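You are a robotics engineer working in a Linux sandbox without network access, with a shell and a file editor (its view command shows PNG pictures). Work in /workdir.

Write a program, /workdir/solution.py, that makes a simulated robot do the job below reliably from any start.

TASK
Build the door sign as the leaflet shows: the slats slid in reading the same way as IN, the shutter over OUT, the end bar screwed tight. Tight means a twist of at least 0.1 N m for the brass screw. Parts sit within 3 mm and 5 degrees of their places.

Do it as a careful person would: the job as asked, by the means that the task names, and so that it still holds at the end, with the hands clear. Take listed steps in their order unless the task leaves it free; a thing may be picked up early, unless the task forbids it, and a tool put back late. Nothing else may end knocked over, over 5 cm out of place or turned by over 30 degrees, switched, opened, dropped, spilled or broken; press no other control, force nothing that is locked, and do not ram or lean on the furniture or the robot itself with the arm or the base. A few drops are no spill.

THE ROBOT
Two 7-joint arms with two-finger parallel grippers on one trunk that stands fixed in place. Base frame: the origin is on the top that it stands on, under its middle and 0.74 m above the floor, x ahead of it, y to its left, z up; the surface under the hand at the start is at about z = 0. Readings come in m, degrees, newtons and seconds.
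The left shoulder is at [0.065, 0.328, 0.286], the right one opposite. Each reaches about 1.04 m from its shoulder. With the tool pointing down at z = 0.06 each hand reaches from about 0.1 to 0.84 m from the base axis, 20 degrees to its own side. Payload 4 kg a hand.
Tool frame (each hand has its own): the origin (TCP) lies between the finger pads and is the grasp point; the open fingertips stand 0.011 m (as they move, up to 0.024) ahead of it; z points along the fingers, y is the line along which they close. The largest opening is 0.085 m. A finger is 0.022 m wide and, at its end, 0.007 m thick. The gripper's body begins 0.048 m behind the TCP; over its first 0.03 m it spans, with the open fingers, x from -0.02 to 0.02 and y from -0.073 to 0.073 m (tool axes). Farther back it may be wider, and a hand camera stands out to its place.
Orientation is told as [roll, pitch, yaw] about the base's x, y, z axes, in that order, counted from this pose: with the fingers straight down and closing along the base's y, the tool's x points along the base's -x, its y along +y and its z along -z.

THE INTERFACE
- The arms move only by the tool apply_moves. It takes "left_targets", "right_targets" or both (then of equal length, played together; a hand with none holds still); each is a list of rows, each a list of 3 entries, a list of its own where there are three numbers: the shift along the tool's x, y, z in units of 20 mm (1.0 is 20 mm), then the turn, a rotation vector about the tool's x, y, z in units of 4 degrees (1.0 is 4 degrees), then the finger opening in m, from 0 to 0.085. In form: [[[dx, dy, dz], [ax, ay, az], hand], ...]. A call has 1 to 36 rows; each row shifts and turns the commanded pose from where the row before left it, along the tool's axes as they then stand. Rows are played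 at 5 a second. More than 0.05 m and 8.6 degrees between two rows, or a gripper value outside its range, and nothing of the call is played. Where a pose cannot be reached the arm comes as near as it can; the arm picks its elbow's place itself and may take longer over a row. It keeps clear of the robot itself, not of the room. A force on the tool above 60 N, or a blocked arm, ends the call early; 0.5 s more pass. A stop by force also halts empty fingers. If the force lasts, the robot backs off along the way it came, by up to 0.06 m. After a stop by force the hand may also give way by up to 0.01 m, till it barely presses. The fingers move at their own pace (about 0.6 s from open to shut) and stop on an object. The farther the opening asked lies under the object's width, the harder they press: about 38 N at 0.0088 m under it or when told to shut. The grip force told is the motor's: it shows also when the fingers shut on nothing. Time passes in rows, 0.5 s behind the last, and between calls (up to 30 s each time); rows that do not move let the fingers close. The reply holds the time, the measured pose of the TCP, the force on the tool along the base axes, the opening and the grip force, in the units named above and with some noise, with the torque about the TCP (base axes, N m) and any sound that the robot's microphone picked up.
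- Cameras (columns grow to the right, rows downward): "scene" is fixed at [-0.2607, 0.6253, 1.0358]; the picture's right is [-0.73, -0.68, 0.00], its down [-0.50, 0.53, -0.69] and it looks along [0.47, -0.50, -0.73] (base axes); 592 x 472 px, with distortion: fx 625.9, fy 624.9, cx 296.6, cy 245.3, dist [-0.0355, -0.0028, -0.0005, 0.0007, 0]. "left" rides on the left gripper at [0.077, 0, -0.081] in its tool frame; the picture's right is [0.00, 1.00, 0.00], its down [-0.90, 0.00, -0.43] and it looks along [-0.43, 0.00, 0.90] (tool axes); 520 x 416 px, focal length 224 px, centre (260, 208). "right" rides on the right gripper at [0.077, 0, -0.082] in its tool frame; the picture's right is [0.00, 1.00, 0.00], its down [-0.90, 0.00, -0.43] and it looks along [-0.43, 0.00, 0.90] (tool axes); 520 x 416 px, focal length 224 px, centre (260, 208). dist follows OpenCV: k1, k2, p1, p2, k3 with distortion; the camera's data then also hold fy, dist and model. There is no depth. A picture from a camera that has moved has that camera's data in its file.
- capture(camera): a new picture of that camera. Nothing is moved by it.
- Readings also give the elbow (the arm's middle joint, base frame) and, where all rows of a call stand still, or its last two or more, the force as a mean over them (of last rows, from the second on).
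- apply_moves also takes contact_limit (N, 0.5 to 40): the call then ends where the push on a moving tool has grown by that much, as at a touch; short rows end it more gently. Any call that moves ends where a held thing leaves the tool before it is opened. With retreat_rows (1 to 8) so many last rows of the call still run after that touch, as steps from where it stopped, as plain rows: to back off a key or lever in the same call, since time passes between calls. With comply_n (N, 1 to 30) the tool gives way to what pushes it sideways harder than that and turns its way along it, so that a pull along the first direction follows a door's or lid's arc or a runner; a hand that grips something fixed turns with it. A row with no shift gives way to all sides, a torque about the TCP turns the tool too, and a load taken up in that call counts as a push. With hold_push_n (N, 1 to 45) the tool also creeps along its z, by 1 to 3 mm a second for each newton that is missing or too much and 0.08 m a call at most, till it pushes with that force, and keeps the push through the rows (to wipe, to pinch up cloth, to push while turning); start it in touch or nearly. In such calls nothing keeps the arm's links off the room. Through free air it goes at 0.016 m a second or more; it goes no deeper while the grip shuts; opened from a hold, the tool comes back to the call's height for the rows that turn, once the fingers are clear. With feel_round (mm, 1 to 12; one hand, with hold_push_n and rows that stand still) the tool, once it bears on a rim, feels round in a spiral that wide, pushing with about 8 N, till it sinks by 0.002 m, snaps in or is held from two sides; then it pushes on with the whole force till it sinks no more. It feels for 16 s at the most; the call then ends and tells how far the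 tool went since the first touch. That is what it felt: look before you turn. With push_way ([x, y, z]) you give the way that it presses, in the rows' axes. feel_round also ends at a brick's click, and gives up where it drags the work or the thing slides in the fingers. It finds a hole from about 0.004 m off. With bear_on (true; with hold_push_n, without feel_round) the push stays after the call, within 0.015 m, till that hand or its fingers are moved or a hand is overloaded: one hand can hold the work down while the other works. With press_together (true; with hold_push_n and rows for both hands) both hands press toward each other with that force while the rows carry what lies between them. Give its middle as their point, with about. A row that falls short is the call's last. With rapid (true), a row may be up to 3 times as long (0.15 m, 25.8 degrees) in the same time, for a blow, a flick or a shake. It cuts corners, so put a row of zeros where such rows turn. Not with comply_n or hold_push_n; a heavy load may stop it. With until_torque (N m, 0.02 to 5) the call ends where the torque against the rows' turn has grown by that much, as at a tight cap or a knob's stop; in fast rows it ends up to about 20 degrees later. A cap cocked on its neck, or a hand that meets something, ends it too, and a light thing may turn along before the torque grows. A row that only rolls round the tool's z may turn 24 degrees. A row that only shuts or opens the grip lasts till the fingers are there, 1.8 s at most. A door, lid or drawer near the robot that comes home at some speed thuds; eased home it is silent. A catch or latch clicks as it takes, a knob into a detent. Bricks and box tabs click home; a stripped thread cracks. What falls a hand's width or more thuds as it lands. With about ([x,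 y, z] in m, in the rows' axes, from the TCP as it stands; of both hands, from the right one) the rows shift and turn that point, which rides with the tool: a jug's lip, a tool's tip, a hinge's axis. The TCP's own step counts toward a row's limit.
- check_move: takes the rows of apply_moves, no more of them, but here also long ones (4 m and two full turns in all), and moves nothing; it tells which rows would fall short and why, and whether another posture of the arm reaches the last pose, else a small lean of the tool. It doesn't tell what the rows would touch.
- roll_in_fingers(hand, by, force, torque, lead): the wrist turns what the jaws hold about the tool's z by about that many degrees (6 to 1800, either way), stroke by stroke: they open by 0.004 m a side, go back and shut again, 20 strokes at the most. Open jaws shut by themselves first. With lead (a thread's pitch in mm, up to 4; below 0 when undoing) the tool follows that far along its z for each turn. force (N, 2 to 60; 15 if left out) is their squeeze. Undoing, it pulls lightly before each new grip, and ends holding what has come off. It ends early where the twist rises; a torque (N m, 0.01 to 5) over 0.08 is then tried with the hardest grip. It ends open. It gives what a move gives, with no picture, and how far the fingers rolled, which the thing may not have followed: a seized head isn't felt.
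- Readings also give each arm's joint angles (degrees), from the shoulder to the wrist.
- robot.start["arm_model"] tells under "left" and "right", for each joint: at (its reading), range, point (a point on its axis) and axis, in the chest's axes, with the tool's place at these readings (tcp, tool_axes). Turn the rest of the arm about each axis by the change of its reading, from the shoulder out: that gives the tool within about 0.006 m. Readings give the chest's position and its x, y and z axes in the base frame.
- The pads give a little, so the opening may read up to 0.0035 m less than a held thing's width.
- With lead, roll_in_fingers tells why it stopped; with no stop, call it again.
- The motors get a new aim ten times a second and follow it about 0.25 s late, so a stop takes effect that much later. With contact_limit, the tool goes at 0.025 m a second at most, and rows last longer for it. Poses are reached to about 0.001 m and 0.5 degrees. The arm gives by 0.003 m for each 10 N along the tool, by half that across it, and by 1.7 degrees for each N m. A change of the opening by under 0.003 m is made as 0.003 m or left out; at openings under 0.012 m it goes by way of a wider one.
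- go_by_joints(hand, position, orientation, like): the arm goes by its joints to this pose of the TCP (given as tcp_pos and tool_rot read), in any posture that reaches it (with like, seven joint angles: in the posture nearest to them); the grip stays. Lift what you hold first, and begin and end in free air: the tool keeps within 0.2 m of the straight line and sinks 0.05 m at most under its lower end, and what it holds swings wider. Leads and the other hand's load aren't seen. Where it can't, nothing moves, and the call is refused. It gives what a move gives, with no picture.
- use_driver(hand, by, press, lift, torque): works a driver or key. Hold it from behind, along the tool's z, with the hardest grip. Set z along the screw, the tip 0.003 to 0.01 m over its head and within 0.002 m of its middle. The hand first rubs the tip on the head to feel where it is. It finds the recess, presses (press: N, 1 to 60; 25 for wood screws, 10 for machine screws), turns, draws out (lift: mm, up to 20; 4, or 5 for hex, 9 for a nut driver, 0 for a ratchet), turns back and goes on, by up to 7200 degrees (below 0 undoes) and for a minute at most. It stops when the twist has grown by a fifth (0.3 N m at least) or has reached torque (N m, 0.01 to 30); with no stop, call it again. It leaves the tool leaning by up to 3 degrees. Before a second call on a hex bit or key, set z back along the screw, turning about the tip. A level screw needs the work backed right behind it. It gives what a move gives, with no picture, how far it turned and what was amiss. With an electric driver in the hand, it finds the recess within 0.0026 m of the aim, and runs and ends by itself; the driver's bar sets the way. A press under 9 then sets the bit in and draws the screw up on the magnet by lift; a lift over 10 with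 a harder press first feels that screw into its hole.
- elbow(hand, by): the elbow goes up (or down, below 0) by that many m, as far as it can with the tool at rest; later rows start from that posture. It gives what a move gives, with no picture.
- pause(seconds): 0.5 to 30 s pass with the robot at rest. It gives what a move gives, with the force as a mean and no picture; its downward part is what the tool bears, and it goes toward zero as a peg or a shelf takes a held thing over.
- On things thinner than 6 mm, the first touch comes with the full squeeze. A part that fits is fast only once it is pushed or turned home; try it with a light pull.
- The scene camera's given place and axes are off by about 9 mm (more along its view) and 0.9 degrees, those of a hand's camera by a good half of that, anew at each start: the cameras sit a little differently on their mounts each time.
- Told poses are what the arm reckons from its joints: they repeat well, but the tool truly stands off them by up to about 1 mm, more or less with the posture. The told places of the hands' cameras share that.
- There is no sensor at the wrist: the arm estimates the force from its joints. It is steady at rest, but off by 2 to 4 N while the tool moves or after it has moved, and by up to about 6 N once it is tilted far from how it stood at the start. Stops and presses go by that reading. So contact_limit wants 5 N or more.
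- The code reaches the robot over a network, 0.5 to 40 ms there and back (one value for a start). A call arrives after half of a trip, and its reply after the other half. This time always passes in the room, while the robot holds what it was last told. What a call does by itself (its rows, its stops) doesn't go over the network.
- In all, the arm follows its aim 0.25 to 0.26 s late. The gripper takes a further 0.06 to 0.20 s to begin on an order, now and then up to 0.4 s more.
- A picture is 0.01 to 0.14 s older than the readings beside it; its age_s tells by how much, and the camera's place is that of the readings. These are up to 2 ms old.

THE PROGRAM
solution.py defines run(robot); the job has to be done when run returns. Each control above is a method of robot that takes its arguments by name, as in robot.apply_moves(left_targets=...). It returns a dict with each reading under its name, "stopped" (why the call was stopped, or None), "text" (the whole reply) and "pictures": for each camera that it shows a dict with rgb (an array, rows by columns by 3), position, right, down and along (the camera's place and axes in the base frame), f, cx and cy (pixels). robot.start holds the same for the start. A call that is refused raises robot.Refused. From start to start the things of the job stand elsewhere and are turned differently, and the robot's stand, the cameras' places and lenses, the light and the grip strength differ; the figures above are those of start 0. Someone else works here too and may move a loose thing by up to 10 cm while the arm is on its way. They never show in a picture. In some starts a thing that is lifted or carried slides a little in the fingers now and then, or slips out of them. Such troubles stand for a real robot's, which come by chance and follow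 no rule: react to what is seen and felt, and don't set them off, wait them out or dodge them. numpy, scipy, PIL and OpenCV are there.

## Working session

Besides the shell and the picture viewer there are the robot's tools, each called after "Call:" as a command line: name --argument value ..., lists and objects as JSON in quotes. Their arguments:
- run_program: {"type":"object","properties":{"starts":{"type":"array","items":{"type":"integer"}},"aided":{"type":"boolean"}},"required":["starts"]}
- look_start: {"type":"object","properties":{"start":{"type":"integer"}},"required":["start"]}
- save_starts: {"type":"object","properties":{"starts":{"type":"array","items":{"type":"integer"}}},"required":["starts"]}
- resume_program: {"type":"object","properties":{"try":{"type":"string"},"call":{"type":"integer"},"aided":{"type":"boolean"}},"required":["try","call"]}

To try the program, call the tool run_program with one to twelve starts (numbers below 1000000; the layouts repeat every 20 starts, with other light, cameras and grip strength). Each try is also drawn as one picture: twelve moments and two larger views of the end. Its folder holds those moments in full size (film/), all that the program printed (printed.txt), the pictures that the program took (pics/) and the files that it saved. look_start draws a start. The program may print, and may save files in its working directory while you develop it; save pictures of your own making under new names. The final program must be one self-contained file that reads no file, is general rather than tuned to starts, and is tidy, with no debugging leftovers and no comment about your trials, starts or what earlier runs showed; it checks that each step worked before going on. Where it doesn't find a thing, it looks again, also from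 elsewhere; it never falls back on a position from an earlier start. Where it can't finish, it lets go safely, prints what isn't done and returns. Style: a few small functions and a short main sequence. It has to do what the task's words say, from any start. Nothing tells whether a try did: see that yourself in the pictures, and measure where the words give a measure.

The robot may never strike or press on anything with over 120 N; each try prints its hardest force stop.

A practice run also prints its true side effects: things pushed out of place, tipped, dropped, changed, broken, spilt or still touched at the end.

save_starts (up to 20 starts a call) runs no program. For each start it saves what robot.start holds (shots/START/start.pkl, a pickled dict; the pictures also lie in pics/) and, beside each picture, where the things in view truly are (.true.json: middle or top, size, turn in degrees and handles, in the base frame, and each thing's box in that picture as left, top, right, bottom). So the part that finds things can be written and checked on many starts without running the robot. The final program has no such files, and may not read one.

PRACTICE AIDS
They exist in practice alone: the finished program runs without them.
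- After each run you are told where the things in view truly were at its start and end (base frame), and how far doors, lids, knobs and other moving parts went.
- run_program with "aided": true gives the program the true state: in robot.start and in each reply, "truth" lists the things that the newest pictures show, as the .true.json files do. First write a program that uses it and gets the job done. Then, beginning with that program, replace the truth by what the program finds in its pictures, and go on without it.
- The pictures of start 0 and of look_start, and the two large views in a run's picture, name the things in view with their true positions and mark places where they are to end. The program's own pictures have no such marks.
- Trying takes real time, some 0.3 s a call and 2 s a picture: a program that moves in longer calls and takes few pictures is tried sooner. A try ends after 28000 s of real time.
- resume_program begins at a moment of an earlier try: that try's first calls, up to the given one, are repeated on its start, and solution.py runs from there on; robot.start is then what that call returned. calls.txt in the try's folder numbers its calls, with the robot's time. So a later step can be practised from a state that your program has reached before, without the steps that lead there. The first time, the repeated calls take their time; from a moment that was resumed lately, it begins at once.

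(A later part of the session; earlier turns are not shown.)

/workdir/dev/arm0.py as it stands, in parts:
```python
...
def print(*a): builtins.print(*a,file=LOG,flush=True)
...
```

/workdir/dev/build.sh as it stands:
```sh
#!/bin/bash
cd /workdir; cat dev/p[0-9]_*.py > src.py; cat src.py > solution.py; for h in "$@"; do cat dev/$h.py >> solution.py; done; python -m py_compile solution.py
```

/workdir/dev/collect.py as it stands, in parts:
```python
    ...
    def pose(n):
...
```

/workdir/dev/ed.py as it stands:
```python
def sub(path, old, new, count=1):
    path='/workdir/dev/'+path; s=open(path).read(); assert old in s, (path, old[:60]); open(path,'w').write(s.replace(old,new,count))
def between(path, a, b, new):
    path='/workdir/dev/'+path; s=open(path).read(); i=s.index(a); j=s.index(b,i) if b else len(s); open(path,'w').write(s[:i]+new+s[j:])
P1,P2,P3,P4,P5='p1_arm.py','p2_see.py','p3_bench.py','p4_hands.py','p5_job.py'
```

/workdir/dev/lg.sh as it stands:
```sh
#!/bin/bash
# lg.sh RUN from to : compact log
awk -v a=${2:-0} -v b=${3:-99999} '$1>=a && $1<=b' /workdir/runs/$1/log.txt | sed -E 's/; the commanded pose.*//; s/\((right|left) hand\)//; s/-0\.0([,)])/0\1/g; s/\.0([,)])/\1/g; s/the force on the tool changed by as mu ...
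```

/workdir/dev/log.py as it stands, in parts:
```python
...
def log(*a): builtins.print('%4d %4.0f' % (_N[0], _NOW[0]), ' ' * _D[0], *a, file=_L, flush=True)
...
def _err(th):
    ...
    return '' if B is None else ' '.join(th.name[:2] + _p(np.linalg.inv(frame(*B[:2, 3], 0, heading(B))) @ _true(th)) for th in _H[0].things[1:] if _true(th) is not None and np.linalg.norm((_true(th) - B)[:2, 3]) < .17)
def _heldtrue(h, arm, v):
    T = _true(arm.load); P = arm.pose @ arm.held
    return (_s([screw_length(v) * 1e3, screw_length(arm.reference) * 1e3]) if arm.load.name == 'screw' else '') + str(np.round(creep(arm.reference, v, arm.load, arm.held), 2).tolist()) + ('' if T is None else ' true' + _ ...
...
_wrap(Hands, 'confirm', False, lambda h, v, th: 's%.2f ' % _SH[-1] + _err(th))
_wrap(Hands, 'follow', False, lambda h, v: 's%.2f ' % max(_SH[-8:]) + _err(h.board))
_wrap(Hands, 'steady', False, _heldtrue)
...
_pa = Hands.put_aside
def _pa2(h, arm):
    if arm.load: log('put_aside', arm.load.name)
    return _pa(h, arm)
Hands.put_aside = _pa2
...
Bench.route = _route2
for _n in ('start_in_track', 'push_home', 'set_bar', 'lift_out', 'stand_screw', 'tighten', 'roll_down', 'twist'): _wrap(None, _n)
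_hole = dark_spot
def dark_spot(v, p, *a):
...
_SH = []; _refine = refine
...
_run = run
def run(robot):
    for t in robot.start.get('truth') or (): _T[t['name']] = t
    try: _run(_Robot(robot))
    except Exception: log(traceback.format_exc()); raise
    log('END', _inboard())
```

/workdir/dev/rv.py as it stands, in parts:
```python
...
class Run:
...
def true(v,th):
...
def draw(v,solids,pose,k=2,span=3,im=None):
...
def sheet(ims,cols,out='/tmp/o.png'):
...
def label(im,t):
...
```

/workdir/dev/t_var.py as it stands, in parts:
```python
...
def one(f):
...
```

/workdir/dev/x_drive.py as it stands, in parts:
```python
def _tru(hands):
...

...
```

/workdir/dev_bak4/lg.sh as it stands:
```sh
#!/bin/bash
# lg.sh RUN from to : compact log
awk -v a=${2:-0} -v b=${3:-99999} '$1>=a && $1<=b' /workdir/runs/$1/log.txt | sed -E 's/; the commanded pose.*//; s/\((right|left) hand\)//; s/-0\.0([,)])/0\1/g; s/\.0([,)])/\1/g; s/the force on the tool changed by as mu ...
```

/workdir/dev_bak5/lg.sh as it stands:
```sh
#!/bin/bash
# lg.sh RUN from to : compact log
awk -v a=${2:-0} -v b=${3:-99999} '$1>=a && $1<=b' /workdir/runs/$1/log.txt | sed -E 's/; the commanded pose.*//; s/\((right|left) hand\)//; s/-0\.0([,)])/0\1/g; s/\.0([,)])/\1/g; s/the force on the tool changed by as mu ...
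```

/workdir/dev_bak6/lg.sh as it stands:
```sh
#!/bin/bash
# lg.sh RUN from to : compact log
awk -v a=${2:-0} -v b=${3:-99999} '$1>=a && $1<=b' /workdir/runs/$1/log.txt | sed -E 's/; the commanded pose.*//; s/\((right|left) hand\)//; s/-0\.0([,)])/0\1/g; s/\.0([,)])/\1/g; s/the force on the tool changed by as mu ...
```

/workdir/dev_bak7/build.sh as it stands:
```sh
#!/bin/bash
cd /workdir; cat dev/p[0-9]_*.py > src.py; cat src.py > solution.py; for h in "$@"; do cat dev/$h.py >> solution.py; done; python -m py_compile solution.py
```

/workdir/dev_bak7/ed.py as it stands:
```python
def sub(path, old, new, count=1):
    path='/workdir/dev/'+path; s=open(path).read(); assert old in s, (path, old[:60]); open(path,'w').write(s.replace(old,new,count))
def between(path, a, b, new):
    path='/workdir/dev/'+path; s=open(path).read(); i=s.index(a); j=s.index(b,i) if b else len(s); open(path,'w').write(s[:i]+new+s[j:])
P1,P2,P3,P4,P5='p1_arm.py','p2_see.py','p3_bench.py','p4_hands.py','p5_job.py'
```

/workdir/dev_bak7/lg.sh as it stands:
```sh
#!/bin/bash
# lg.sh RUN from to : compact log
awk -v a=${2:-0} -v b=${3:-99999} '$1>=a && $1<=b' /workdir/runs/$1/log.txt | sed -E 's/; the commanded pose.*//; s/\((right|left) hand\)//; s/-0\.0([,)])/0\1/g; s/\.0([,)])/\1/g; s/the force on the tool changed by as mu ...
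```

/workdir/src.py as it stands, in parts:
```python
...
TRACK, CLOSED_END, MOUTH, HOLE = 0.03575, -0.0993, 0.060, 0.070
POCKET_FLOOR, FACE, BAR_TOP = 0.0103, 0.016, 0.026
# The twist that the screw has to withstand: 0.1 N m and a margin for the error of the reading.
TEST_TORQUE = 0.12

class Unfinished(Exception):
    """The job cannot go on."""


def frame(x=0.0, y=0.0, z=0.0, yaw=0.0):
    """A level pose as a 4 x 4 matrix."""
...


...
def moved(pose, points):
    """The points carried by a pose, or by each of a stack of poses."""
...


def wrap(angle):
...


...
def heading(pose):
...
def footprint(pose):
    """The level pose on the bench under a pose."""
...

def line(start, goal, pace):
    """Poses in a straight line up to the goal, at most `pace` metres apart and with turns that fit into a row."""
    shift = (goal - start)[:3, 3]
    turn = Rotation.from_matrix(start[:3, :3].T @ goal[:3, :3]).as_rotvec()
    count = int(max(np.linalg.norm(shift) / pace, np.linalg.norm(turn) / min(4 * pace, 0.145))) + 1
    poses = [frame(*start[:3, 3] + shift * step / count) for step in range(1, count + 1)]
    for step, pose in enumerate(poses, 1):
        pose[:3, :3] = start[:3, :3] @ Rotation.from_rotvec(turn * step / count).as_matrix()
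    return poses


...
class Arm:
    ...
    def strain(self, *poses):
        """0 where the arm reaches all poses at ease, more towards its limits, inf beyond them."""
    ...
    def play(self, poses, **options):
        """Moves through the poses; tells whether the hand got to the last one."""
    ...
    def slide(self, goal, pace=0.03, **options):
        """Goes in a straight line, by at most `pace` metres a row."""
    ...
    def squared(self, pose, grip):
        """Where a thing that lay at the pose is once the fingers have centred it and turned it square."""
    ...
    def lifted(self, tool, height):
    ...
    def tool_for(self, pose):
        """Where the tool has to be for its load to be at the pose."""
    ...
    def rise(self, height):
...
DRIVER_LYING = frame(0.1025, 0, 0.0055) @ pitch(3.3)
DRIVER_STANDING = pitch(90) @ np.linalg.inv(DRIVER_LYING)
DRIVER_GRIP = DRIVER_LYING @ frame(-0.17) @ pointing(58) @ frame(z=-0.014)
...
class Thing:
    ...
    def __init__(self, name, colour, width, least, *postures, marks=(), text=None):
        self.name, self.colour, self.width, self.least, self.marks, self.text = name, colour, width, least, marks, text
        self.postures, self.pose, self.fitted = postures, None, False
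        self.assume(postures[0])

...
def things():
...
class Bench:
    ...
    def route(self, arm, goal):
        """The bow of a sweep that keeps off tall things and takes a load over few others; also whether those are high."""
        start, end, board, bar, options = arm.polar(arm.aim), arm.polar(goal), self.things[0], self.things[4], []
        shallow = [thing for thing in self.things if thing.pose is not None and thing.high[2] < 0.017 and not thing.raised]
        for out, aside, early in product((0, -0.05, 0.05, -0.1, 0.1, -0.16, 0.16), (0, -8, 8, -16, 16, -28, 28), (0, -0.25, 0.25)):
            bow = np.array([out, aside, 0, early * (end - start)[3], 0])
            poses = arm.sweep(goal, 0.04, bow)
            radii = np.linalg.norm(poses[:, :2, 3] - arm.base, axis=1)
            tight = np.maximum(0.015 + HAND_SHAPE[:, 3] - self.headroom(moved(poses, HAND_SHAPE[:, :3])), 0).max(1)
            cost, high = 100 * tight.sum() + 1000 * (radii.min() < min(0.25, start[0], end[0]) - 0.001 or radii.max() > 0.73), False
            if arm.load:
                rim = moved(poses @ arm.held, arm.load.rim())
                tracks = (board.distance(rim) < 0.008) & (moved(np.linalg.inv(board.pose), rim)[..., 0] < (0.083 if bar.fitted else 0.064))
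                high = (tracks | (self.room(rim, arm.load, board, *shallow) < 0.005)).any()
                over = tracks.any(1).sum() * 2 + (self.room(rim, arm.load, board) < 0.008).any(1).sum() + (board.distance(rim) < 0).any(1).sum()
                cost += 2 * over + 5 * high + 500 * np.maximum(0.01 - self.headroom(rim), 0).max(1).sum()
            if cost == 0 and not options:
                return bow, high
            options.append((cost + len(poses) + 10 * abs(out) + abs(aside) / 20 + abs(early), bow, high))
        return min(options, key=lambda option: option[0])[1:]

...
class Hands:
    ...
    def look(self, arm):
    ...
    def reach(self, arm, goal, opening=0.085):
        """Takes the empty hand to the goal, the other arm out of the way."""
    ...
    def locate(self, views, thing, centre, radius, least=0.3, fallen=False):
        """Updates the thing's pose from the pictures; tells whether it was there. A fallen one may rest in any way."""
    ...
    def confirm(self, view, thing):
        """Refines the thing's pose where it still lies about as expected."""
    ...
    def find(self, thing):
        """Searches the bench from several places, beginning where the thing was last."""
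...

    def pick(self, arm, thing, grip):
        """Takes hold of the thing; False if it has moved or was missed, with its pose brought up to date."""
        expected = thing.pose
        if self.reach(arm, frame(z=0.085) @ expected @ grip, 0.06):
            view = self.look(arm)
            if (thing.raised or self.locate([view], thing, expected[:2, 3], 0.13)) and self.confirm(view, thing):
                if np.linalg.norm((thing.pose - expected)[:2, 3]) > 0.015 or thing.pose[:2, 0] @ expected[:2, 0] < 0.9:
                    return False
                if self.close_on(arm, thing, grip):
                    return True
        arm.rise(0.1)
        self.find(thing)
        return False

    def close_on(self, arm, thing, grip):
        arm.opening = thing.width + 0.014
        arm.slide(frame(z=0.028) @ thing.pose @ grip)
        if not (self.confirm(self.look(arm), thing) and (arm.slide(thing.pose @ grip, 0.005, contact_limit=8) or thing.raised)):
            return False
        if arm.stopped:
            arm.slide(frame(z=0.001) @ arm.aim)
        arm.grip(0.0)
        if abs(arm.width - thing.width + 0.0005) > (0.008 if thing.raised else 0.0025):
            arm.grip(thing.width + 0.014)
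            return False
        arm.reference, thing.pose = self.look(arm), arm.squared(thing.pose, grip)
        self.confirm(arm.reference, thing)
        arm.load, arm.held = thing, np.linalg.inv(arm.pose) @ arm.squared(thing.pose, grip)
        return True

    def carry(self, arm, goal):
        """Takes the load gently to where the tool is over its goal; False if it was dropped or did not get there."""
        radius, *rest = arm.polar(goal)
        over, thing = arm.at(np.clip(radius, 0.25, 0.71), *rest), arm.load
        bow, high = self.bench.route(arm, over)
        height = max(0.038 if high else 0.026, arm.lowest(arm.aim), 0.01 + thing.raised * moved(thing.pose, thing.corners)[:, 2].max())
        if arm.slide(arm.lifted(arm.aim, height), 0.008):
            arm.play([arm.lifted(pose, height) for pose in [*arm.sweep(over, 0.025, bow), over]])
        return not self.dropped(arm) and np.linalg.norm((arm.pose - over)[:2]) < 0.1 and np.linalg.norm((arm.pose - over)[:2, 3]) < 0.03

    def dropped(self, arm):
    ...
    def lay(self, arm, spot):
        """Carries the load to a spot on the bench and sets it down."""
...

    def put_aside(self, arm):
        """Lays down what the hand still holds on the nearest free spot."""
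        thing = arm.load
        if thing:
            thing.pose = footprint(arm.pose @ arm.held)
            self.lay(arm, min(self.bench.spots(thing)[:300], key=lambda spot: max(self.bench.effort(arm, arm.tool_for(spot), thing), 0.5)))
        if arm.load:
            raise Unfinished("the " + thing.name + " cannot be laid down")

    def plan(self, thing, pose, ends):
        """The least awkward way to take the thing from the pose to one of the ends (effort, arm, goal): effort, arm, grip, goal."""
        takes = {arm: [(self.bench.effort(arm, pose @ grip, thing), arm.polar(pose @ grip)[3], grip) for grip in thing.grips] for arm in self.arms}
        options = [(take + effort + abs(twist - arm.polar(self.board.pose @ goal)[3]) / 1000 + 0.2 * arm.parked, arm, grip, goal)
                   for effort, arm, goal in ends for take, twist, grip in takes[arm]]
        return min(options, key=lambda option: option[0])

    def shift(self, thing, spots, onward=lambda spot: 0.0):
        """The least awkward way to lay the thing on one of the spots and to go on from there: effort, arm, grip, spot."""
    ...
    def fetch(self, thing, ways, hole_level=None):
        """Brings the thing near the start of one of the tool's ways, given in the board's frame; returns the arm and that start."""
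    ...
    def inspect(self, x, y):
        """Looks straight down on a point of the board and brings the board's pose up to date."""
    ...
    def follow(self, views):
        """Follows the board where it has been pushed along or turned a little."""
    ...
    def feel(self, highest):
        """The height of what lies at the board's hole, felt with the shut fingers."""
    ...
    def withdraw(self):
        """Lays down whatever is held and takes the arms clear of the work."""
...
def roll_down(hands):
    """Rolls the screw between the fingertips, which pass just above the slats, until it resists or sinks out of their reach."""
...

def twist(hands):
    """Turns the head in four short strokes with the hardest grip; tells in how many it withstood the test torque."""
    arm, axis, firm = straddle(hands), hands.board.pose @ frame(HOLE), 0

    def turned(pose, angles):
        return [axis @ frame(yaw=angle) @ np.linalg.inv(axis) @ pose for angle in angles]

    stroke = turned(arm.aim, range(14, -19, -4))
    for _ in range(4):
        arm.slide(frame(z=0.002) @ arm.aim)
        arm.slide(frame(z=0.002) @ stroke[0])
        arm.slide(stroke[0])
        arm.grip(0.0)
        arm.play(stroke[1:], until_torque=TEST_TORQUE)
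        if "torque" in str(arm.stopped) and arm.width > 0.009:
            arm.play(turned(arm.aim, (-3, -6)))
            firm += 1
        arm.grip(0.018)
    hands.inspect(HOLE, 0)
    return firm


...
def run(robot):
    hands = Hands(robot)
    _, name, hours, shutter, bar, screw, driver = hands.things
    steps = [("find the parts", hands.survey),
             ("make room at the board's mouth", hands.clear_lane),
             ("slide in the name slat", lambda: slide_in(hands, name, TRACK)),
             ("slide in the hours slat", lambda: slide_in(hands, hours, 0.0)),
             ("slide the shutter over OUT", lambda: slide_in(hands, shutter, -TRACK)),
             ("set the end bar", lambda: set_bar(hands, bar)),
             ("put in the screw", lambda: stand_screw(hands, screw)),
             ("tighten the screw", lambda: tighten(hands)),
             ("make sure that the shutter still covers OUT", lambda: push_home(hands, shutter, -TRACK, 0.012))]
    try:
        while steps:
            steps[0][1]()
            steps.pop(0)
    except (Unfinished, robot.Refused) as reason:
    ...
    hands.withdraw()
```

```bash
cd /workdir/dev; python3 - <<'E'
from ed import *
between(P5,'def twist(hands):','def run(robot):','''def gauge_tip(hands, arm, place):
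    """Touches the bench with the screwdriver and looks at its tip, to learn how it sits in the fingers."""
    touch = arm.tool_for(hands.board.pose @ place)
    arm.slide(frame(z=0.012) @ touch, 0.01)
    missed = arm.slide(frame(z=-0.008) @ touch, 0.002, contact_limit=8)
    bottom = arm.pose[2, 3]
    arm.slide(frame(z=0.01) @ arm.aim, 0.005)
    if hands.dropped(arm) or missed:
        return False
    tip = (arm.pose @ arm.held @ DRIVER_LYING)[:3, 3]
    bit = dark_spot(hands.look(arm), frame(*tip[:2], arm.pose[2, 3] - bottom, heading(arm.pose)) @ frame(-0.003), 0.003)
    if bit is not None:
        arm.held = np.linalg.inv(arm.pose) @ frame(*moved(bit, [0.003, 0, 0]) - tip) @ arm.pose @ arm.held
    return bit is not None


def stroke(hands, arm, axis):
    """Gives the screw a quarter turn; True once it is so tight that it takes the board along, which needs 0.2 N m."""
    def tool(height, turn):
        return arm.tool_for(axis @ frame(0, 0, height, turn) @ DRIVER_STANDING)

    before, tight = heading(hands.board.pose), False
    arm.slide(tool(0.037, SWING), 0.005)
    arm.slide(tool(0.024, SWING), 0.001, contact_limit=8)
    height = max((arm.pose @ arm.held @ DRIVER_LYING)[2, 3] - 0.002, 0.0255)
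    for turn in range(SWING - 8, -SWING - 1, -8):
        arm.play([tool(height, turn + 4), tool(height, turn)])
        if arm.stopped or not hands.follow([hands.look(arm)]):
            break
        tight = wrap(before - heading(hands.board.pose)) > 3.5 or arm.reply[arm.side + "_moment"][2] > 0.55
        if tight:
            break
    arm.play([tool(height + 0.002, turn + 3), tool(height + 0.003, turn + 5)])
    arm.slide(tool(0.042, turn + 5), 0.003)
    return tight


def drive(hands, arm):
    """Works the screwdriver, looking at the screw's head before each stroke; tells whether the screw got tight."""
    axis = frame(*moved(hands.board.pose, [HOLE, 0, 0]), heading(arm.aim))
    arm.slide(arm.lifted(arm.aim, 0.042), 0.01)
    for _ in range(8):
        turns = np.linspace(wrap(heading(arm.aim) - heading(axis)), SWING, 16)
        arm.play([arm.tool_for(axis @ frame(0, 0, 0.042, turn) @ frame(0, 0.015) @ DRIVER_STANDING) for turn in turns])
        if hands.dropped(arm):
            break
        view = hands.look(arm)
        head = dark_spot(view, axis @ frame(z=0.028), 0.0052, "cold light")
        if head is None or not hands.follow([view]):
            break
        axis = head @ frame(z=-0.028)
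        if stroke(hands, arm, axis):
            return True
    return False


def tighten(hands, driver):
    ways = [[frame(0.14, 0.02, 0, yaw), *(frame(HOLE, 0, 0.03, yaw + turn) for turn in range(-SWING, SWING + 1, 16))] for yaw in range(0, 360, 15)]
    for _ in range(5):
        arm, place = hands.fetch(driver, np.array(ways) @ DRIVER_STANDING @ DRIVER_GRIP)
        tight = gauge_tip(hands, arm, place) and drive(hands, arm)
        if arm.load and not hands.dropped(arm):
            hands.put_aside(arm, driver.home)
        hands.inspect(HOLE, 0)
        if tight and abs(hands.feel(0.037) - 0.03) < 0.0015:
            return
    raise Unfinished("the screw does not get tight")


def put_back(hands, thing):
    for _ in range(6):
        effort, arm, grip, _ = hands.shift(thing, [thing.home])
        if abs(thing.pose - thing.home)[:2, 3].max() < 0.015 and thing.pose[:2, 0] @ thing.home[:2, 0] > 0.98:
            if hands.check(thing):
                return
        elif effort < 6 and hands.pick(arm, thing, grip):
            hands.lay(arm, thing.home)
            hands.put_aside(arm)
    raise Unfinished("the " + thing.name + " is not back in its place")


''')
sub(P5,'''             ("tighten the screw", lambda: tighten(hands)),
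''','''             ("run the screw down", lambda: roll_down(hands)),
             ("tighten the screw", lambda: tighten(hands, driver)),
''')
sub(P5,'''-TRACK, 0.012))]''','''-TRACK, 0.012)),
             ("put the screwdriver back", lambda: put_back(hands, driver))]''')
between(P1,'# The twist that the screw has','\n\nclass Unfinished','''# The screwdriver is worked to and fro by so many degrees each way.
SWING = 48
''')
sub(P2,'self.postures, self.pose, self.fitted = postures, None, False','self.postures, self.pose, self.home, self.fitted = postures, None, None, False')
sub(P4,'''        arm.load, arm.held = thing, np.linalg.inv(arm.pose) @ arm.squared(thing.pose, grip)
''','''        arm.load, arm.held = thing, np.linalg.inv(arm.pose) @ arm.squared(thing.pose, grip)
        thing.home = thing.pose if thing.home is None else thing.home
''')
between(P4,'    def put_aside(','    def plan(','''    def put_aside(self, arm, wanted=None):
        """Lays down what the hand still holds on the free spot nearest to it, or to the one wanted."""
        thing = arm.load
        if thing:
            thing.pose = footprint(arm.pose @ arm.held if wanted is None else wanted)
            spots = [wanted] * (wanted is not None) + self.bench.spots(thing)[:800]
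            self.lay(arm, min(spots, key=lambda spot: max(self.bench.effort(arm, arm.tool_for(spot), thing), 0.5)))
        if arm.load:
            raise Unfinished("the " + thing.name + " cannot be laid down")

''')
sub(P4,'''    def pick(self, arm, thing, grip):
        """Takes hold of the thing; False if it has moved or was missed, with its pose brought up to date."""
        expected = thing.pose
        if self.reach(arm, frame(z=0.085) @ expected @ grip, 0.06):
            view = self.look(arm)
            if (thing.raised or self.locate([view], thing, expected[:2, 3], 0.13)) and self.confirm(view, thing):
                if np.linalg.norm((thing.pose - expected)[:2, 3]) > 0.015 or thing.pose[:2, 0] @ expected[:2, 0] < 0.9:
                    return False
                if self.close_on(arm, thing, grip):
                    return True
        arm.rise(0.1)
        self.find(thing)
        return False
''','''    def approach(self, arm, thing, grip):
        """Looks at the thing from above the grip; False if it is not where it was, with its pose brought up to date."""
        expected = thing.pose
        if self.reach(arm, frame(z=0.085) @ expected @ grip, 0.06):
            view = self.look(arm)
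            if (thing.raised or self.locate([view], thing, expected[:2, 3], 0.13)) and self.confirm(view, thing):
                return alike(thing.pose, expected)
        self.find(thing)
        return False

    def pick(self, arm, thing, grip):
        if self.approach(arm, thing, grip) and not self.close_on(arm, thing, grip):
            arm.rise(0.1)
            self.find(thing)
        return arm.load is thing
''')
sub(P1,'''def line(start, goal, pace):''','''def alike(one, other):
    return np.linalg.norm((one - other)[:2, 3]) < 0.015 and one[:2, 0] @ other[:2, 0] > 0.93


def line(start, goal, pace):''')
between(P5,'def put_back(','def run(robot):','''def put_back(hands, thing):
    for _ in range(8):
        effort, arm, grip, home = hands.shift(thing, [thing.home])
        if effort > 6:
            break
        if alike(thing.pose, home):
            if hands.approach(arm, thing, grip):
                return
        elif hands.pick(arm, thing, grip):
            hands.lay(arm, home)
            hands.put_aside(arm)
    raise Unfinished("the " + thing.name + " is not back in its place")


''')
sub(P3,'''            radii = np.linalg.norm(poses[:, :2, 3] - arm.base, axis=1)
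''','')
sub(P3,'''1000 * (radii.min() < min(0.25, start[0], end[0]) - 0.001 or radii.max() > 0.73), False''','''200 * sum(arm.strain(pose) > 2 for pose in poses[::2]), False''')
sub(P4,'bow, high = self.bench.route(arm, over)','bow, high = self.bench.route(arm, arm.lifted(over, 0.03))')
sub('log.py',"'roll_down', 'twist')","'roll_down', 'gauge_tip', 'drive', 'stroke', 'put_back')")
sub('log.py',"def _pa2(h, arm):","def _pa2(h, arm, *a):")
sub('log.py',"return _pa(h, arm)","return _pa(h, arm, *a)")
sub('log.py',"lambda h, v: 's%.2f ' % max(_SH[-8:]) + _err(h.board))","lambda h, v: 's%.2f ' % max(_SH[-8:]) + _err(h.board) + (_tru(v[0].arm) if v[0].arm.load is h.things[6] else ''))")
sub('log.py',"def _heldtrue(","""def _tru(arm):
    r = arm.reply; s = ' Fz%.0f Mz%.2f tip%.1f' % (r[arm.side + '_ft_force'][2], r[arm.side + '_moment'][2], (arm.pose @ arm.held @ DRIVER_LYING)[2, 3] * 1e3)
    if 'brass screw' not in _T: return s
    B = _T['door sign board']; S = _T['brass screw']; D = _T['cross screwdriver']
    return s + ' screw %.0f z%.0f foot %.0f' % (wrap(S['yaw'] - B['yaw']), S['centre'][2] * 1e3, D['foot_top_z'][0] * 1e3)
def _heldtrue(""")
E
cat > x1.py <<'E'


_stroke = stroke
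def stroke(hands, arm, axis):
    r = _stroke(hands, arm, axis); hands.look(arm); log('after', _tru(arm)); return r
def trial(hands):
    tighten(hands, hands.things[6])
    put_back(hands, hands.things[6])
    hands.withdraw()
E
./build.sh log resume x1; cd ..; W=200 dev/lg.sh 042_start9 0 2000 | grep -n '!' | head
```

```text
61:93 202 ! l wanted (294,148.8,65.7,-135.5) at (358.1,80.6,65.6,-69.9) w0.0 stopped in row 24 : the held thing left the tool
81:124 242 ! l wanted (319.3,-113.9,63.7,-150) at (326,-79.1,65.8,-87.4 p3) w0.0 stopped in row 8 : the held thing left the tool
94:144 269 ! l wanted (293.9,147.4,65.2,-135.8) at (333.2,33.6,63.7,-113.4) w0.0 stopped in row 5 : the held thing left the tool
202:278 478 ! r wanted (458.1,103.8,70.1,-60) at (378.5,103.3,67.5,7.2) w10.5 None [90, 85, 102, 87, 94, -103, -175]
205:280 480 ! r wanted (458.1,103.8,46.3,-60.0 p50) at (378.4,103.4,67.5,7.3) w10.5 None [90, 85, 103, 87, 94, -103, -176]
207:285 486 ! r wanted (459.2,101.9,110,-60.0 p50) at (377.5,102.4,99.3,7.2) w60.7 None [89, 86, 109, 86, 93, -109, -175]
209:291 493 ! r wanted (464.9,91.9,200,-13.8) at (464,89.7,199.8,9.8) w85.3 None [75, 78, 115, 66, 92, -118, -175]
210:294 496 ! r wanted (464.9,91.9,200,-73.8) at (464,89,199.4,9.4) w85.3 None [75, 78, 115, 67, 92, -117, -176]
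215:297 501 ! r wanted (340.2,100.1,110,6.2 p50) at (407.9,97,159.6,8.2 p22) w60.5 None [99, 86, 118, 98, 94, -96, -171]
217:302 508 ! r wanted (351.6,101.4,200,-4.1) at (352,100.4,199.7,8) w85.3 None [91, 78, 116, 82, 100, -117, -175]
```

Call:
resume_program --try "042_start19" --call 364 --aided true

```text
start 19: the program ran to its end; ended at 842 s after 96 calls; force stops 0; side effects: none; picture: runs/050_start19/film.png
truly, at the start (base frame, m): door sign board middle [0.234, 0.022, 0.012], turned -92.0 degrees; name slat middle [0.456, 0.109, 0.006], turned -88.0 degrees; hours slat middle [0.35, 0.034, 0.006], turned -88.0 degrees; shutter middle [0.446, -0.14, 0.011], turned 61.0 degrees; end bar middle [0.198, -0.135, 0.008], turned -94.0 degrees; brass screw middle [0.501, -0.05, 0.004], turned -46.0 degrees; screw holder middle [0.418, -0.235, 0.009], turned -90.0 degrees; letter c middle [0.441, 0.301, 0.008], turned -104.0 degrees; leaflet middle [0.632, -0.03, 0.133], turned -90.0 degrees; mug middle [0.65, -0.41, 0.048], turned 130.0 degrees; cross screwdriver middle [0.244, 0.227, 0.015], turned 155.0 degrees; letter e middle [0.433, 0.38, 0.008], turned -84.0 degrees; letter i middle [0.441, 0.46, 0.008], turned -110.0 degrees; insulating tape middle [0.66, 0.41, 0.01], turned 90.0 degrees
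truly, at the end (base frame, m): door sign board middle [0.211, 0.029, 0.012], turned -67.0 degrees; name slat middle [0.237, 0.061, 0.022], turned -67.0 degrees; hours slat middle [0.204, 0.047, 0.022], turned -67.0 degrees; shutter middle [0.155, 0.07, 0.027], turned 113.0 degrees; end bar middle [0.238, -0.036, 0.018], turned -68.0 degrees; brass screw middle [0.238, -0.036, 0.017], turned -162.0 degrees; name board middle [0.298, 0.58, 0.013], turned -90.0 degrees; cross screwdriver middle [0.245, 0.226, 0.015], turned 156.0 degrees; letter a middle [0.433, 0.54, 0.008], turned -80.0 degrees; letter i middle [0.441, 0.46, 0.008], turned -110.0 degrees; letter e middle [0.433, 0.38, 0.008], turned -84.0 degrees
```

```bash
cd /workdir; W=200 dev/lg.sh 050_start19 364 900 | grep -v "confirm\|locate"
```

```text
364 0 tighten screwdriver
364 0 fetch screwdriver [[[[0.848, 0, -0.53, 0.147], [0, -1, 0, 0.02], [-0.53, 0, -0.848, 0.182], [0, 0, 0, 1.0]], [[0.567, -0.743, -0.355, 0.075], [-0.63, -0.669, 0.394, -0.006], [-0.53, 0, -0.848, 0
364 0 shift screwdriver [800] -> [0.996,L,(-49.4,0,26.7,180.0 p-20),(417.3,-63.4,0,60)] 
364 0 pick L screwdriver (-49.4,0,26.7,180.0 p-20)
371 711 close_on L screwdriver (-49.4,0,26.7,180.0 p-20) OK w33.1 f20.5
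371 711 pick OK 
371 711 lay L (417.3,-63.4,0,60)
371 711 carry L (393.9,-104,26.4,-120.0 p-20)
373 716 carry OK 
377 722 pick L screwdriver (-78.6,0,23.4,0.0 p55)
384 732 close_on L screwdriver (-78.6,0,23.4,0.0 p55) OK w33.5 f21.0
384 732 pick OK 
384 732 carry L (305.9,-102.3,181.9,27.7 p-32)
386 737 carry OK 
387 737 steady L v387 OK [[-0.5, 0.21], [7.75, 0.27], [1.25, 0.89], [0, 0.34], [0, 0.23]] true(-0.4,-1,15.2,-79.1 p73) tilt 87
387 737 fetch -> [L,(140,8.6,102,90.0 p-87)] 
387 737 gauge_tip L (140,8.6,102,90.0 p-87)
389 741 touch l [0.4, 0, 7.3] tip 159.0 w33.5
391 743 hole v391 [-0.747, -2.714]
391 743 gauge_tip OK 
391 743 drive L
394 748 hole v394 [0.094, -1.396]
394 748 follow [v394] OK s0.99 (205.8,27.7,0,-62.5) true(2.2,2.5,12,-0.5) tilt0 Fz-2 Mz-0.04 tip41.9 screw -77 z17 foot 42
394 748 stroke L (238.2,-34,0,27.4)
396 754 touch l [0.5, 0.6, 3.4] tip 186.4 w33.5
398 756 settled [0.57, 0.221, 2.029]
399 756 follow [v399] OK s1.00 (205.9,26.9,0,-62.5) true(1.3,2.8,12,-0.5) tilt0 Fz5 Mz0.35 tip27.6 screw -77 z17 foot 27
401 759 settled [0.462, 0.153, 2.229]
402 759 follow [v402] OK s0.88 (205.7,26.7,0,-62.8) true(1.2,3.1,12,-0.2) tilt0 Fz4 Mz0.16 tip27.8 screw -77 z17 foot 27
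404 762 settled [0.783, 0.337, 2.229]
405 762 follow [v405] OK s0.88 (206.3,28,0,-62.7) true(2.1,1.9,12,-0.3) tilt0 Fz5 Mz0.14 tip27.8 screw -77 z17 foot 27
407 765 settled [0.254, -0.131, 2.229]
408 765 follow [v408] OK s0.90 (206.2,28.1,0,-62.7) true(2.3,1.9,12,-0.3) tilt0 Fz4 Mz0.09 tip27.8 screw -77 z17 foot 27
410 766 follow [v410] OK s0.94 (206.7,28.1,0,-62.8) true(2,1.5,12,-0.2) tilt0 Fz0 Mz0.15 tip26.8 screw -77 z17 foot 26
412 768 follow [v412] OK s0.86 (206.3,27.2,0,-62.5) true(1.4,2.3,12,-0.5) tilt0 Fz3 Mz0.13 tip26.9 screw -77 z17 foot 26
414 769 follow [v414] OK s0.84 (208,28,0,-63.8) true(0.4,0.9,12,-0.2) tilt0 Fz0 Mz0.41 tip26.8 screw -82 z17 foot 26
416 771 follow [v416] OK s0.81 (207.3,27.9,0,-64.6) true(1.2,0.2,12,-0.4) tilt0 Fz-0 Mz0.21 tip26.9 screw -89 z17 foot 26
418 772 follow [v418] OK s0.75 (210.2,30.1,0,-66.9) true(1.3,0.3,12,-0.1) tilt0 Fz0 Mz0.25 tip26.8 screw -95 z17 foot 26
420 776 stroke OK 
421 776 after Fz-2 Mz0.14 tip42.6 screw -95 z17 foot 42
421 776 drive OK 
421 776 put_aside screwdriver
421 776 lay L (180.2,-209.9,0,180)
421 776 carry L (259.1,-212.6,23.5,-180.0 p55)
421 776 route [[0.1, 0, 0, 0, 0.0],True]
423 784 carry OK 
426 788 settled [-0.581, -1.205, 2.307]
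428 790 settled [-0.581, -1.205, 2.207]
430 793 settled [-0.481, -0.605, 2.107]
432 796 settled [-0.781, -0.305, 2.4]
435 803 follow [v435] OK s0.87 (209.7,29.2,0,-66.9) true(0.7,1.1,12,-0.1) tilt0
435 803 inspect 0.07 0 -> v435 na(-19.3,36.4,22,0) ho(-19.3,0.6,22,0) sh(-59.6,-35.5,27,-180) en(70.4,-0.5,18,89) sc(70.4,-0.5,17,-95)
435 803 feel 0.037
438 809 touch l [0.6, 0.3, 7.5] tip 29.5 w0.0
439 810 feel -> 0.02948 
439 810 put_back screwdriver
439 810 shift screwdriver [(246.7,226,0,155.6)] -> [0.2472,L,(-49.4,0,26.7,180.0 p-20),(246.7,226,0,155.6)] 
439 810 pick L screwdriver (-49.4,0,26.7,180.0 p-20)
448 819 close_on L screwdriver (-49.4,0,26.7,180.0 p-20) OK w33.5 f20.7
448 819 pick OK 
448 819 lay L (246.7,226,0,155.6)
448 819 carry L (291.5,205.7,26.9,-24.4 p-20)
448 819 route [[0, 0, 0, -16.882, 0.0],True]
450 826 carry OK 
454 832 shift screwdriver [(246.7,226,0,155.6)] -> [0.2472,L,(-49.4,0,26.7,180.0 p-20),(246.7,226,0,155.6)] 
460 842 END na(-19.3,36.4,22,0) ho(-19.3,0.6,22,0) sh(-59.6,-35.5,27,-180) en(70.4,-0.5,18,89) sc(70.4,-0.5,17,-95)
```

View /workdir/runs/050_start19/film.png

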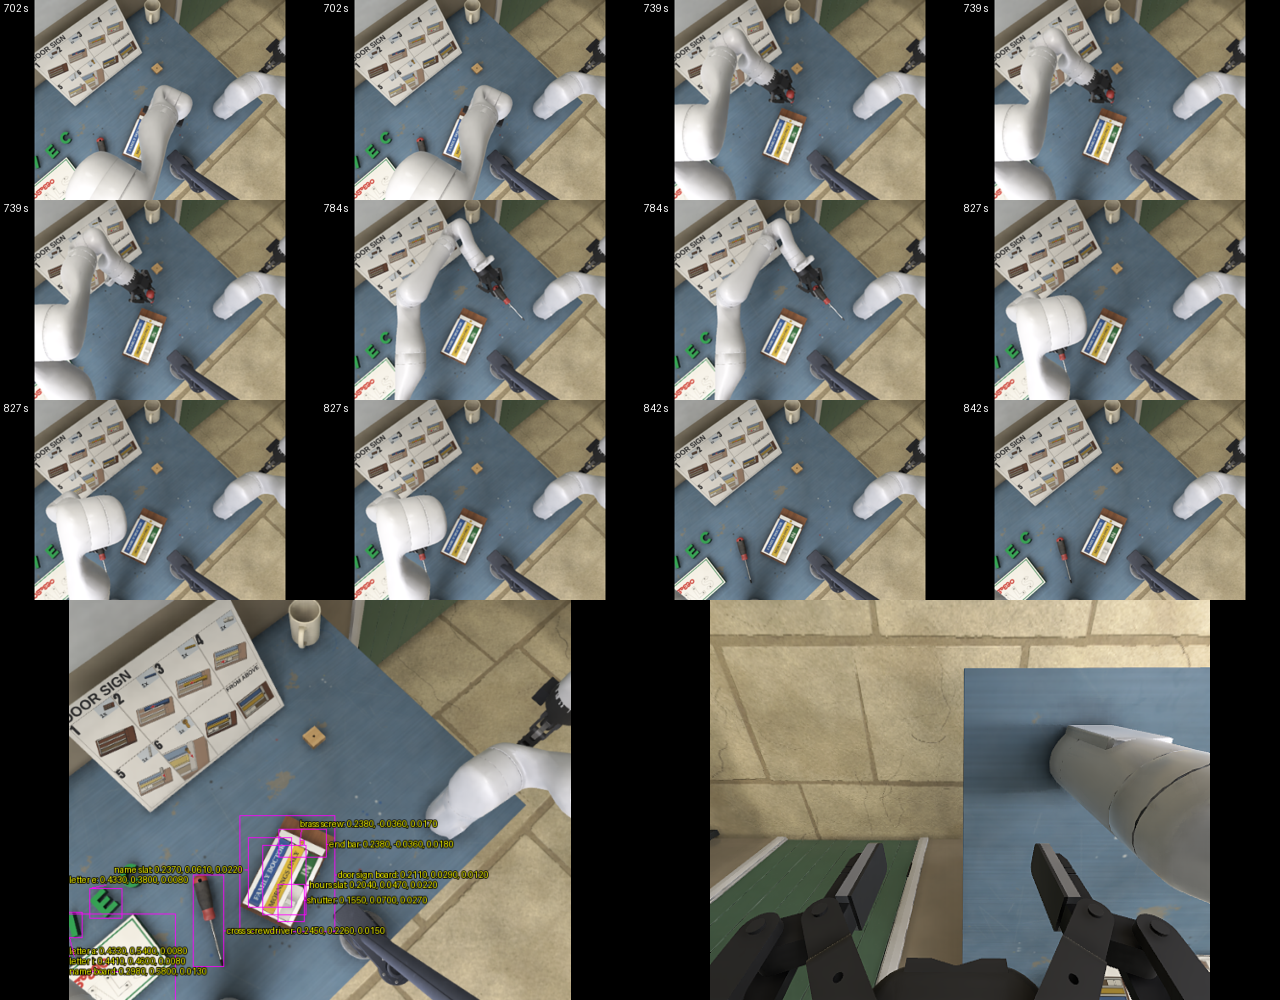

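```bash
cd /workdir; W=200 dev/lg.sh 042_start9 225 280 | grep -v "confirm\|locate"; sed -n 228,282p runs/042_start9/calls.txt | cut -c1-200
```

```text
228 397 follow [v228] OK s0.89 (194.3,1.5,0,44.5) true(0.1,-0.8,12,0.5) tilt0
228 397 inspect -0.0203 -0.03575 -> v228 na(-19.8,35.4,22,-1) ho(-19.8,0,22,0) sh(-60.1,-36.1,27,0)
228 397 set_bar end bar
228 397 fetch end bar [(70,0,51.9,-90),(70,0,51.9,90)] 0.0103
228 397 pick L end bar (0,0,36.2,180)
230 400 hole v230 [-2.12, 0.193]
230 400 hole v230 None
230 400 hole v230 None
230 400 hole v230 [-2.201, 0.192]
232 402 hole v232 [-2.478, 0.159]
234 406 settled [0.79, 0.819, -1.698]
236 408 settled [0.69, 0.819, -1.798]
237 408 hole v237 [-3.354, 0.154]
237 408 pick OK 
237 408 carry L (259.2,63.9,17.5,134.5)
239 413 carry OK 
240 413 steady L v240 OK [[-0.25, 0.84], [-4.25, 0.2], [0.25, 0.91], [4, -0.0], [0.25, 0.99]] true(0.4,0,8.2,0.3) tilt 0
240 413 hole v240 [-0.15, -0.037]
240 413 fetch -> [L,(70,0,15.7,90)] 
242 416 settled [0.115, -0.719, -1.9]
243 418 touch l [-1.1, -0.5, 1.0] tip 26.9 w16.8
244 419 feel 0.04
249 426 touch l [0, 0.2, 3.7] tip 25.7 w0.0
250 427 feel -> 0.02568 
250 427 stand_screw screw
250 427 fetch screw [7] 0.026
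250 427 pick R screw (-11.5,0,25,0.0 p50)
257 444 settled [-2.377, -0.236, -1.4]
260 452 settled [-1.225, -2.003, -2.033]
263 455 settled [-0.823, -2.272, -1.933]
266 459 settled [-0.899, -2.047, -0.933]
268 462 settled [0.001, -2.247, -0.733]
269 462 pick OK 
269 462 carry R (262.5,60.9,47.2,134.4 p-82)
271 465 settled [-1.099, -2.347, -2.377]
273 469 settled [-0.246, -0.896, -2.136]
273 469 carry OK 
274 469 steady R v274 NO [27.6,26.2][[0, 0.74], [0, 0.79], [0.25, 0.52], [-0.25, 0.44], [-0.25, 0.72]] true(9.9,-0.3,4.3,-26.8 p47) tilt 33
274 469 put_aside R
274 469 carry R (464.9,91.9,0,-60)
276 472 settled [-0.246, -0.896, -2.136]
278 478 ! r wanted (458.1,103.8,70.1,-60) at (378.5,103.3,67.5,7.2) w10.5 None [90, 85, 102, 87, 94, -103, -175]
278 478 carry OK 
278 478 lower R (464.9,91.9,0,-60)
280 480 ! r wanted (458.1,103.8,46.3,-60.0 p50) at (378.4,103.4,67.5,7.3) w10.5 None [90, 85, 103, 87, 94, -103, -176]
228 397.4 s capture
229 400.3 s apply_moves
230 400.4 s capture
231 402.1 s apply_moves
232 402.1 s capture
233 404.1 s apply_moves
234 405.6 s apply_moves
235 406.7 s apply_moves
236 408.2 s apply_moves
237 408.3 s capture
238 409.9 s apply_moves
239 413.0 s apply_moves
240 413.0 s capture
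241 414.5 s apply_moves
242 416.1 s apply_moves
243 418.4 s apply_moves
244 419.3 s apply_moves
245 420.6 s apply_moves
246 421.4 s go_by_joints
247 422.3 s apply_moves
248 423.2 s apply_moves
249 426.1 s apply_moves
250 427.2 s apply_moves
251 428.5 s apply_moves
252 429.3 s go_by_joints
253 432.3 s apply_moves
254 433.6 s apply_moves
255 438.4 s apply_moves
256 442.7 s apply_moves
257 444.2 s apply_moves
258 445.7 s apply_moves
259 450.6 s apply_moves
260 452.1 s apply_moves
261 452.1 s capture
262 453.8 s apply_moves
263 455.3 s apply_moves
264 455.3 s capture
265 457.3 s apply_moves
266 458.8 s apply_moves
267 459.9 s apply_moves
268 461.5 s apply_moves
269 461.5 s capture
270 463.1 s apply_moves
271 464.6 s apply_moves
272 467.3 s apply_moves
273 468.8 s apply_moves
274 468.9 s capture
275 470.1 s apply_moves
276 471.7 s apply_moves
277 476.4 s apply_moves
278 477.9 s apply_moves
279 478.6 s apply_moves
280 480.1 s apply_moves
281 481.2 s apply_moves
282 482.4 s apply_moves
```

```bash
cd /workdir; W=200 dev/lg.sh 042_start12 0 2000 | grep "confirm.*board\|steady.*\[2\|fetch screw\|carry.*p-8" | tail -24; python3 - <<'E'
import sys; sys.path.insert(0,'dev')
from rv import *
R=Run('042_start12'); ns=[v['n'] for v in R.V if v['load']=='screw']; print(ns)
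B=things()[0]; ims=[]
for n in ns[:2]:
    v=R[n]; T=true(v,B); T[2,3]=0
    ims.append(label(draw(v,B.solids,T,1.5),n))
sheet(ims,2)
E
```

```text
393 621 carry L (275,-6,47.6,16.7 p-82)
413 652 carry L (283.1,-3.4,49.1,-162.4 p-82)
416 656 confirm v416 board NO s0.46 (249.6,80.3,0,-71.8) true(0.1,2.5,12,-0.2) tilt0
431 680 carry L (273.3,-7.5,49.3,17.6 p-82)
434 684 confirm v434 board OK s0.64 (247.7,79.1,0,-72) true(-0.5,4.7,12,0) tilt0
434 684 steady L v434 NO [24.2,22.6][[0, 0.69], [0.5, 0.71], [-7.25, 0.26], [8, 0.2], [-1, 0.48]] true(10.4,0.6,4.7,96.1 p-7) tilt 32
455 719 carry L (281.3,-4.9,49.6,-163.0 p-82)
458 723 confirm v458 board NO s0.46 (248.9,79.1,0,-71.8) true(-0.9,3.5,12,-0.2) tilt0
493 775 carry L (283.6,-3.6,50,-160.8 p-82)
496 779 confirm v496 board NO s0.43 (250.2,80.2,0,-71.9) true(-0.2,1.9,12,-0.1) tilt0
512 808 carry L (285.2,-3.2,49.9,-160.7 p-82)
516 814 confirm v516 board NO s0.45 (250.4,80.2,0,-71.8) true(-0.3,1.8,12,-0.2) tilt0
536 850 carry L (285.6,-3.1,50,-162.9 p-82)
539 854 confirm v539 board NO s0.49 (250.6,80.1,0,-71.8) true(-0.4,1.6,12,-0.2) tilt0
559 890 carry L (285.9,-3,50.2,-160.7 p-82)
564 897 confirm v564 board NO s0.49 (250.4,80.1,0,-71.8) true(-0.3,1.8,12,-0.2) tilt0
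590 942 carry L (285.8,-2.9,49.6,-160.6 p-82)
595 949 confirm v595 board NO s0.44 (250.3,80.2,0,-71.7) true(-0.2,1.8,12,-0.3) tilt0
621 994 carry L (285.9,-3.1,50.3,-160.8 p-82)
626 1002 confirm v626 board NO s0.46 (250.3,80,0,-71.9) true(-0.4,1.9,12,-0.1) tilt0
652 1046 carry L (286.6,-2.7,50.6,-162.3 p-82)
657 1054 confirm v657 board NO s0.49 (250.4,80.1,0,-71.7) true(-0.3,1.8,12,-0.3) tilt0
683 1099 carry L (286.6,-2.5,50.9,-164.5 p-82)
688 1106 confirm v688 board NO s0.47 (250.4,80.1,0,-71.8) true(-0.4,1.8,12,-0.2) tilt0
[416, 434, 458, 496, 516, 539, 564, 595, 626, 657, 688]
```

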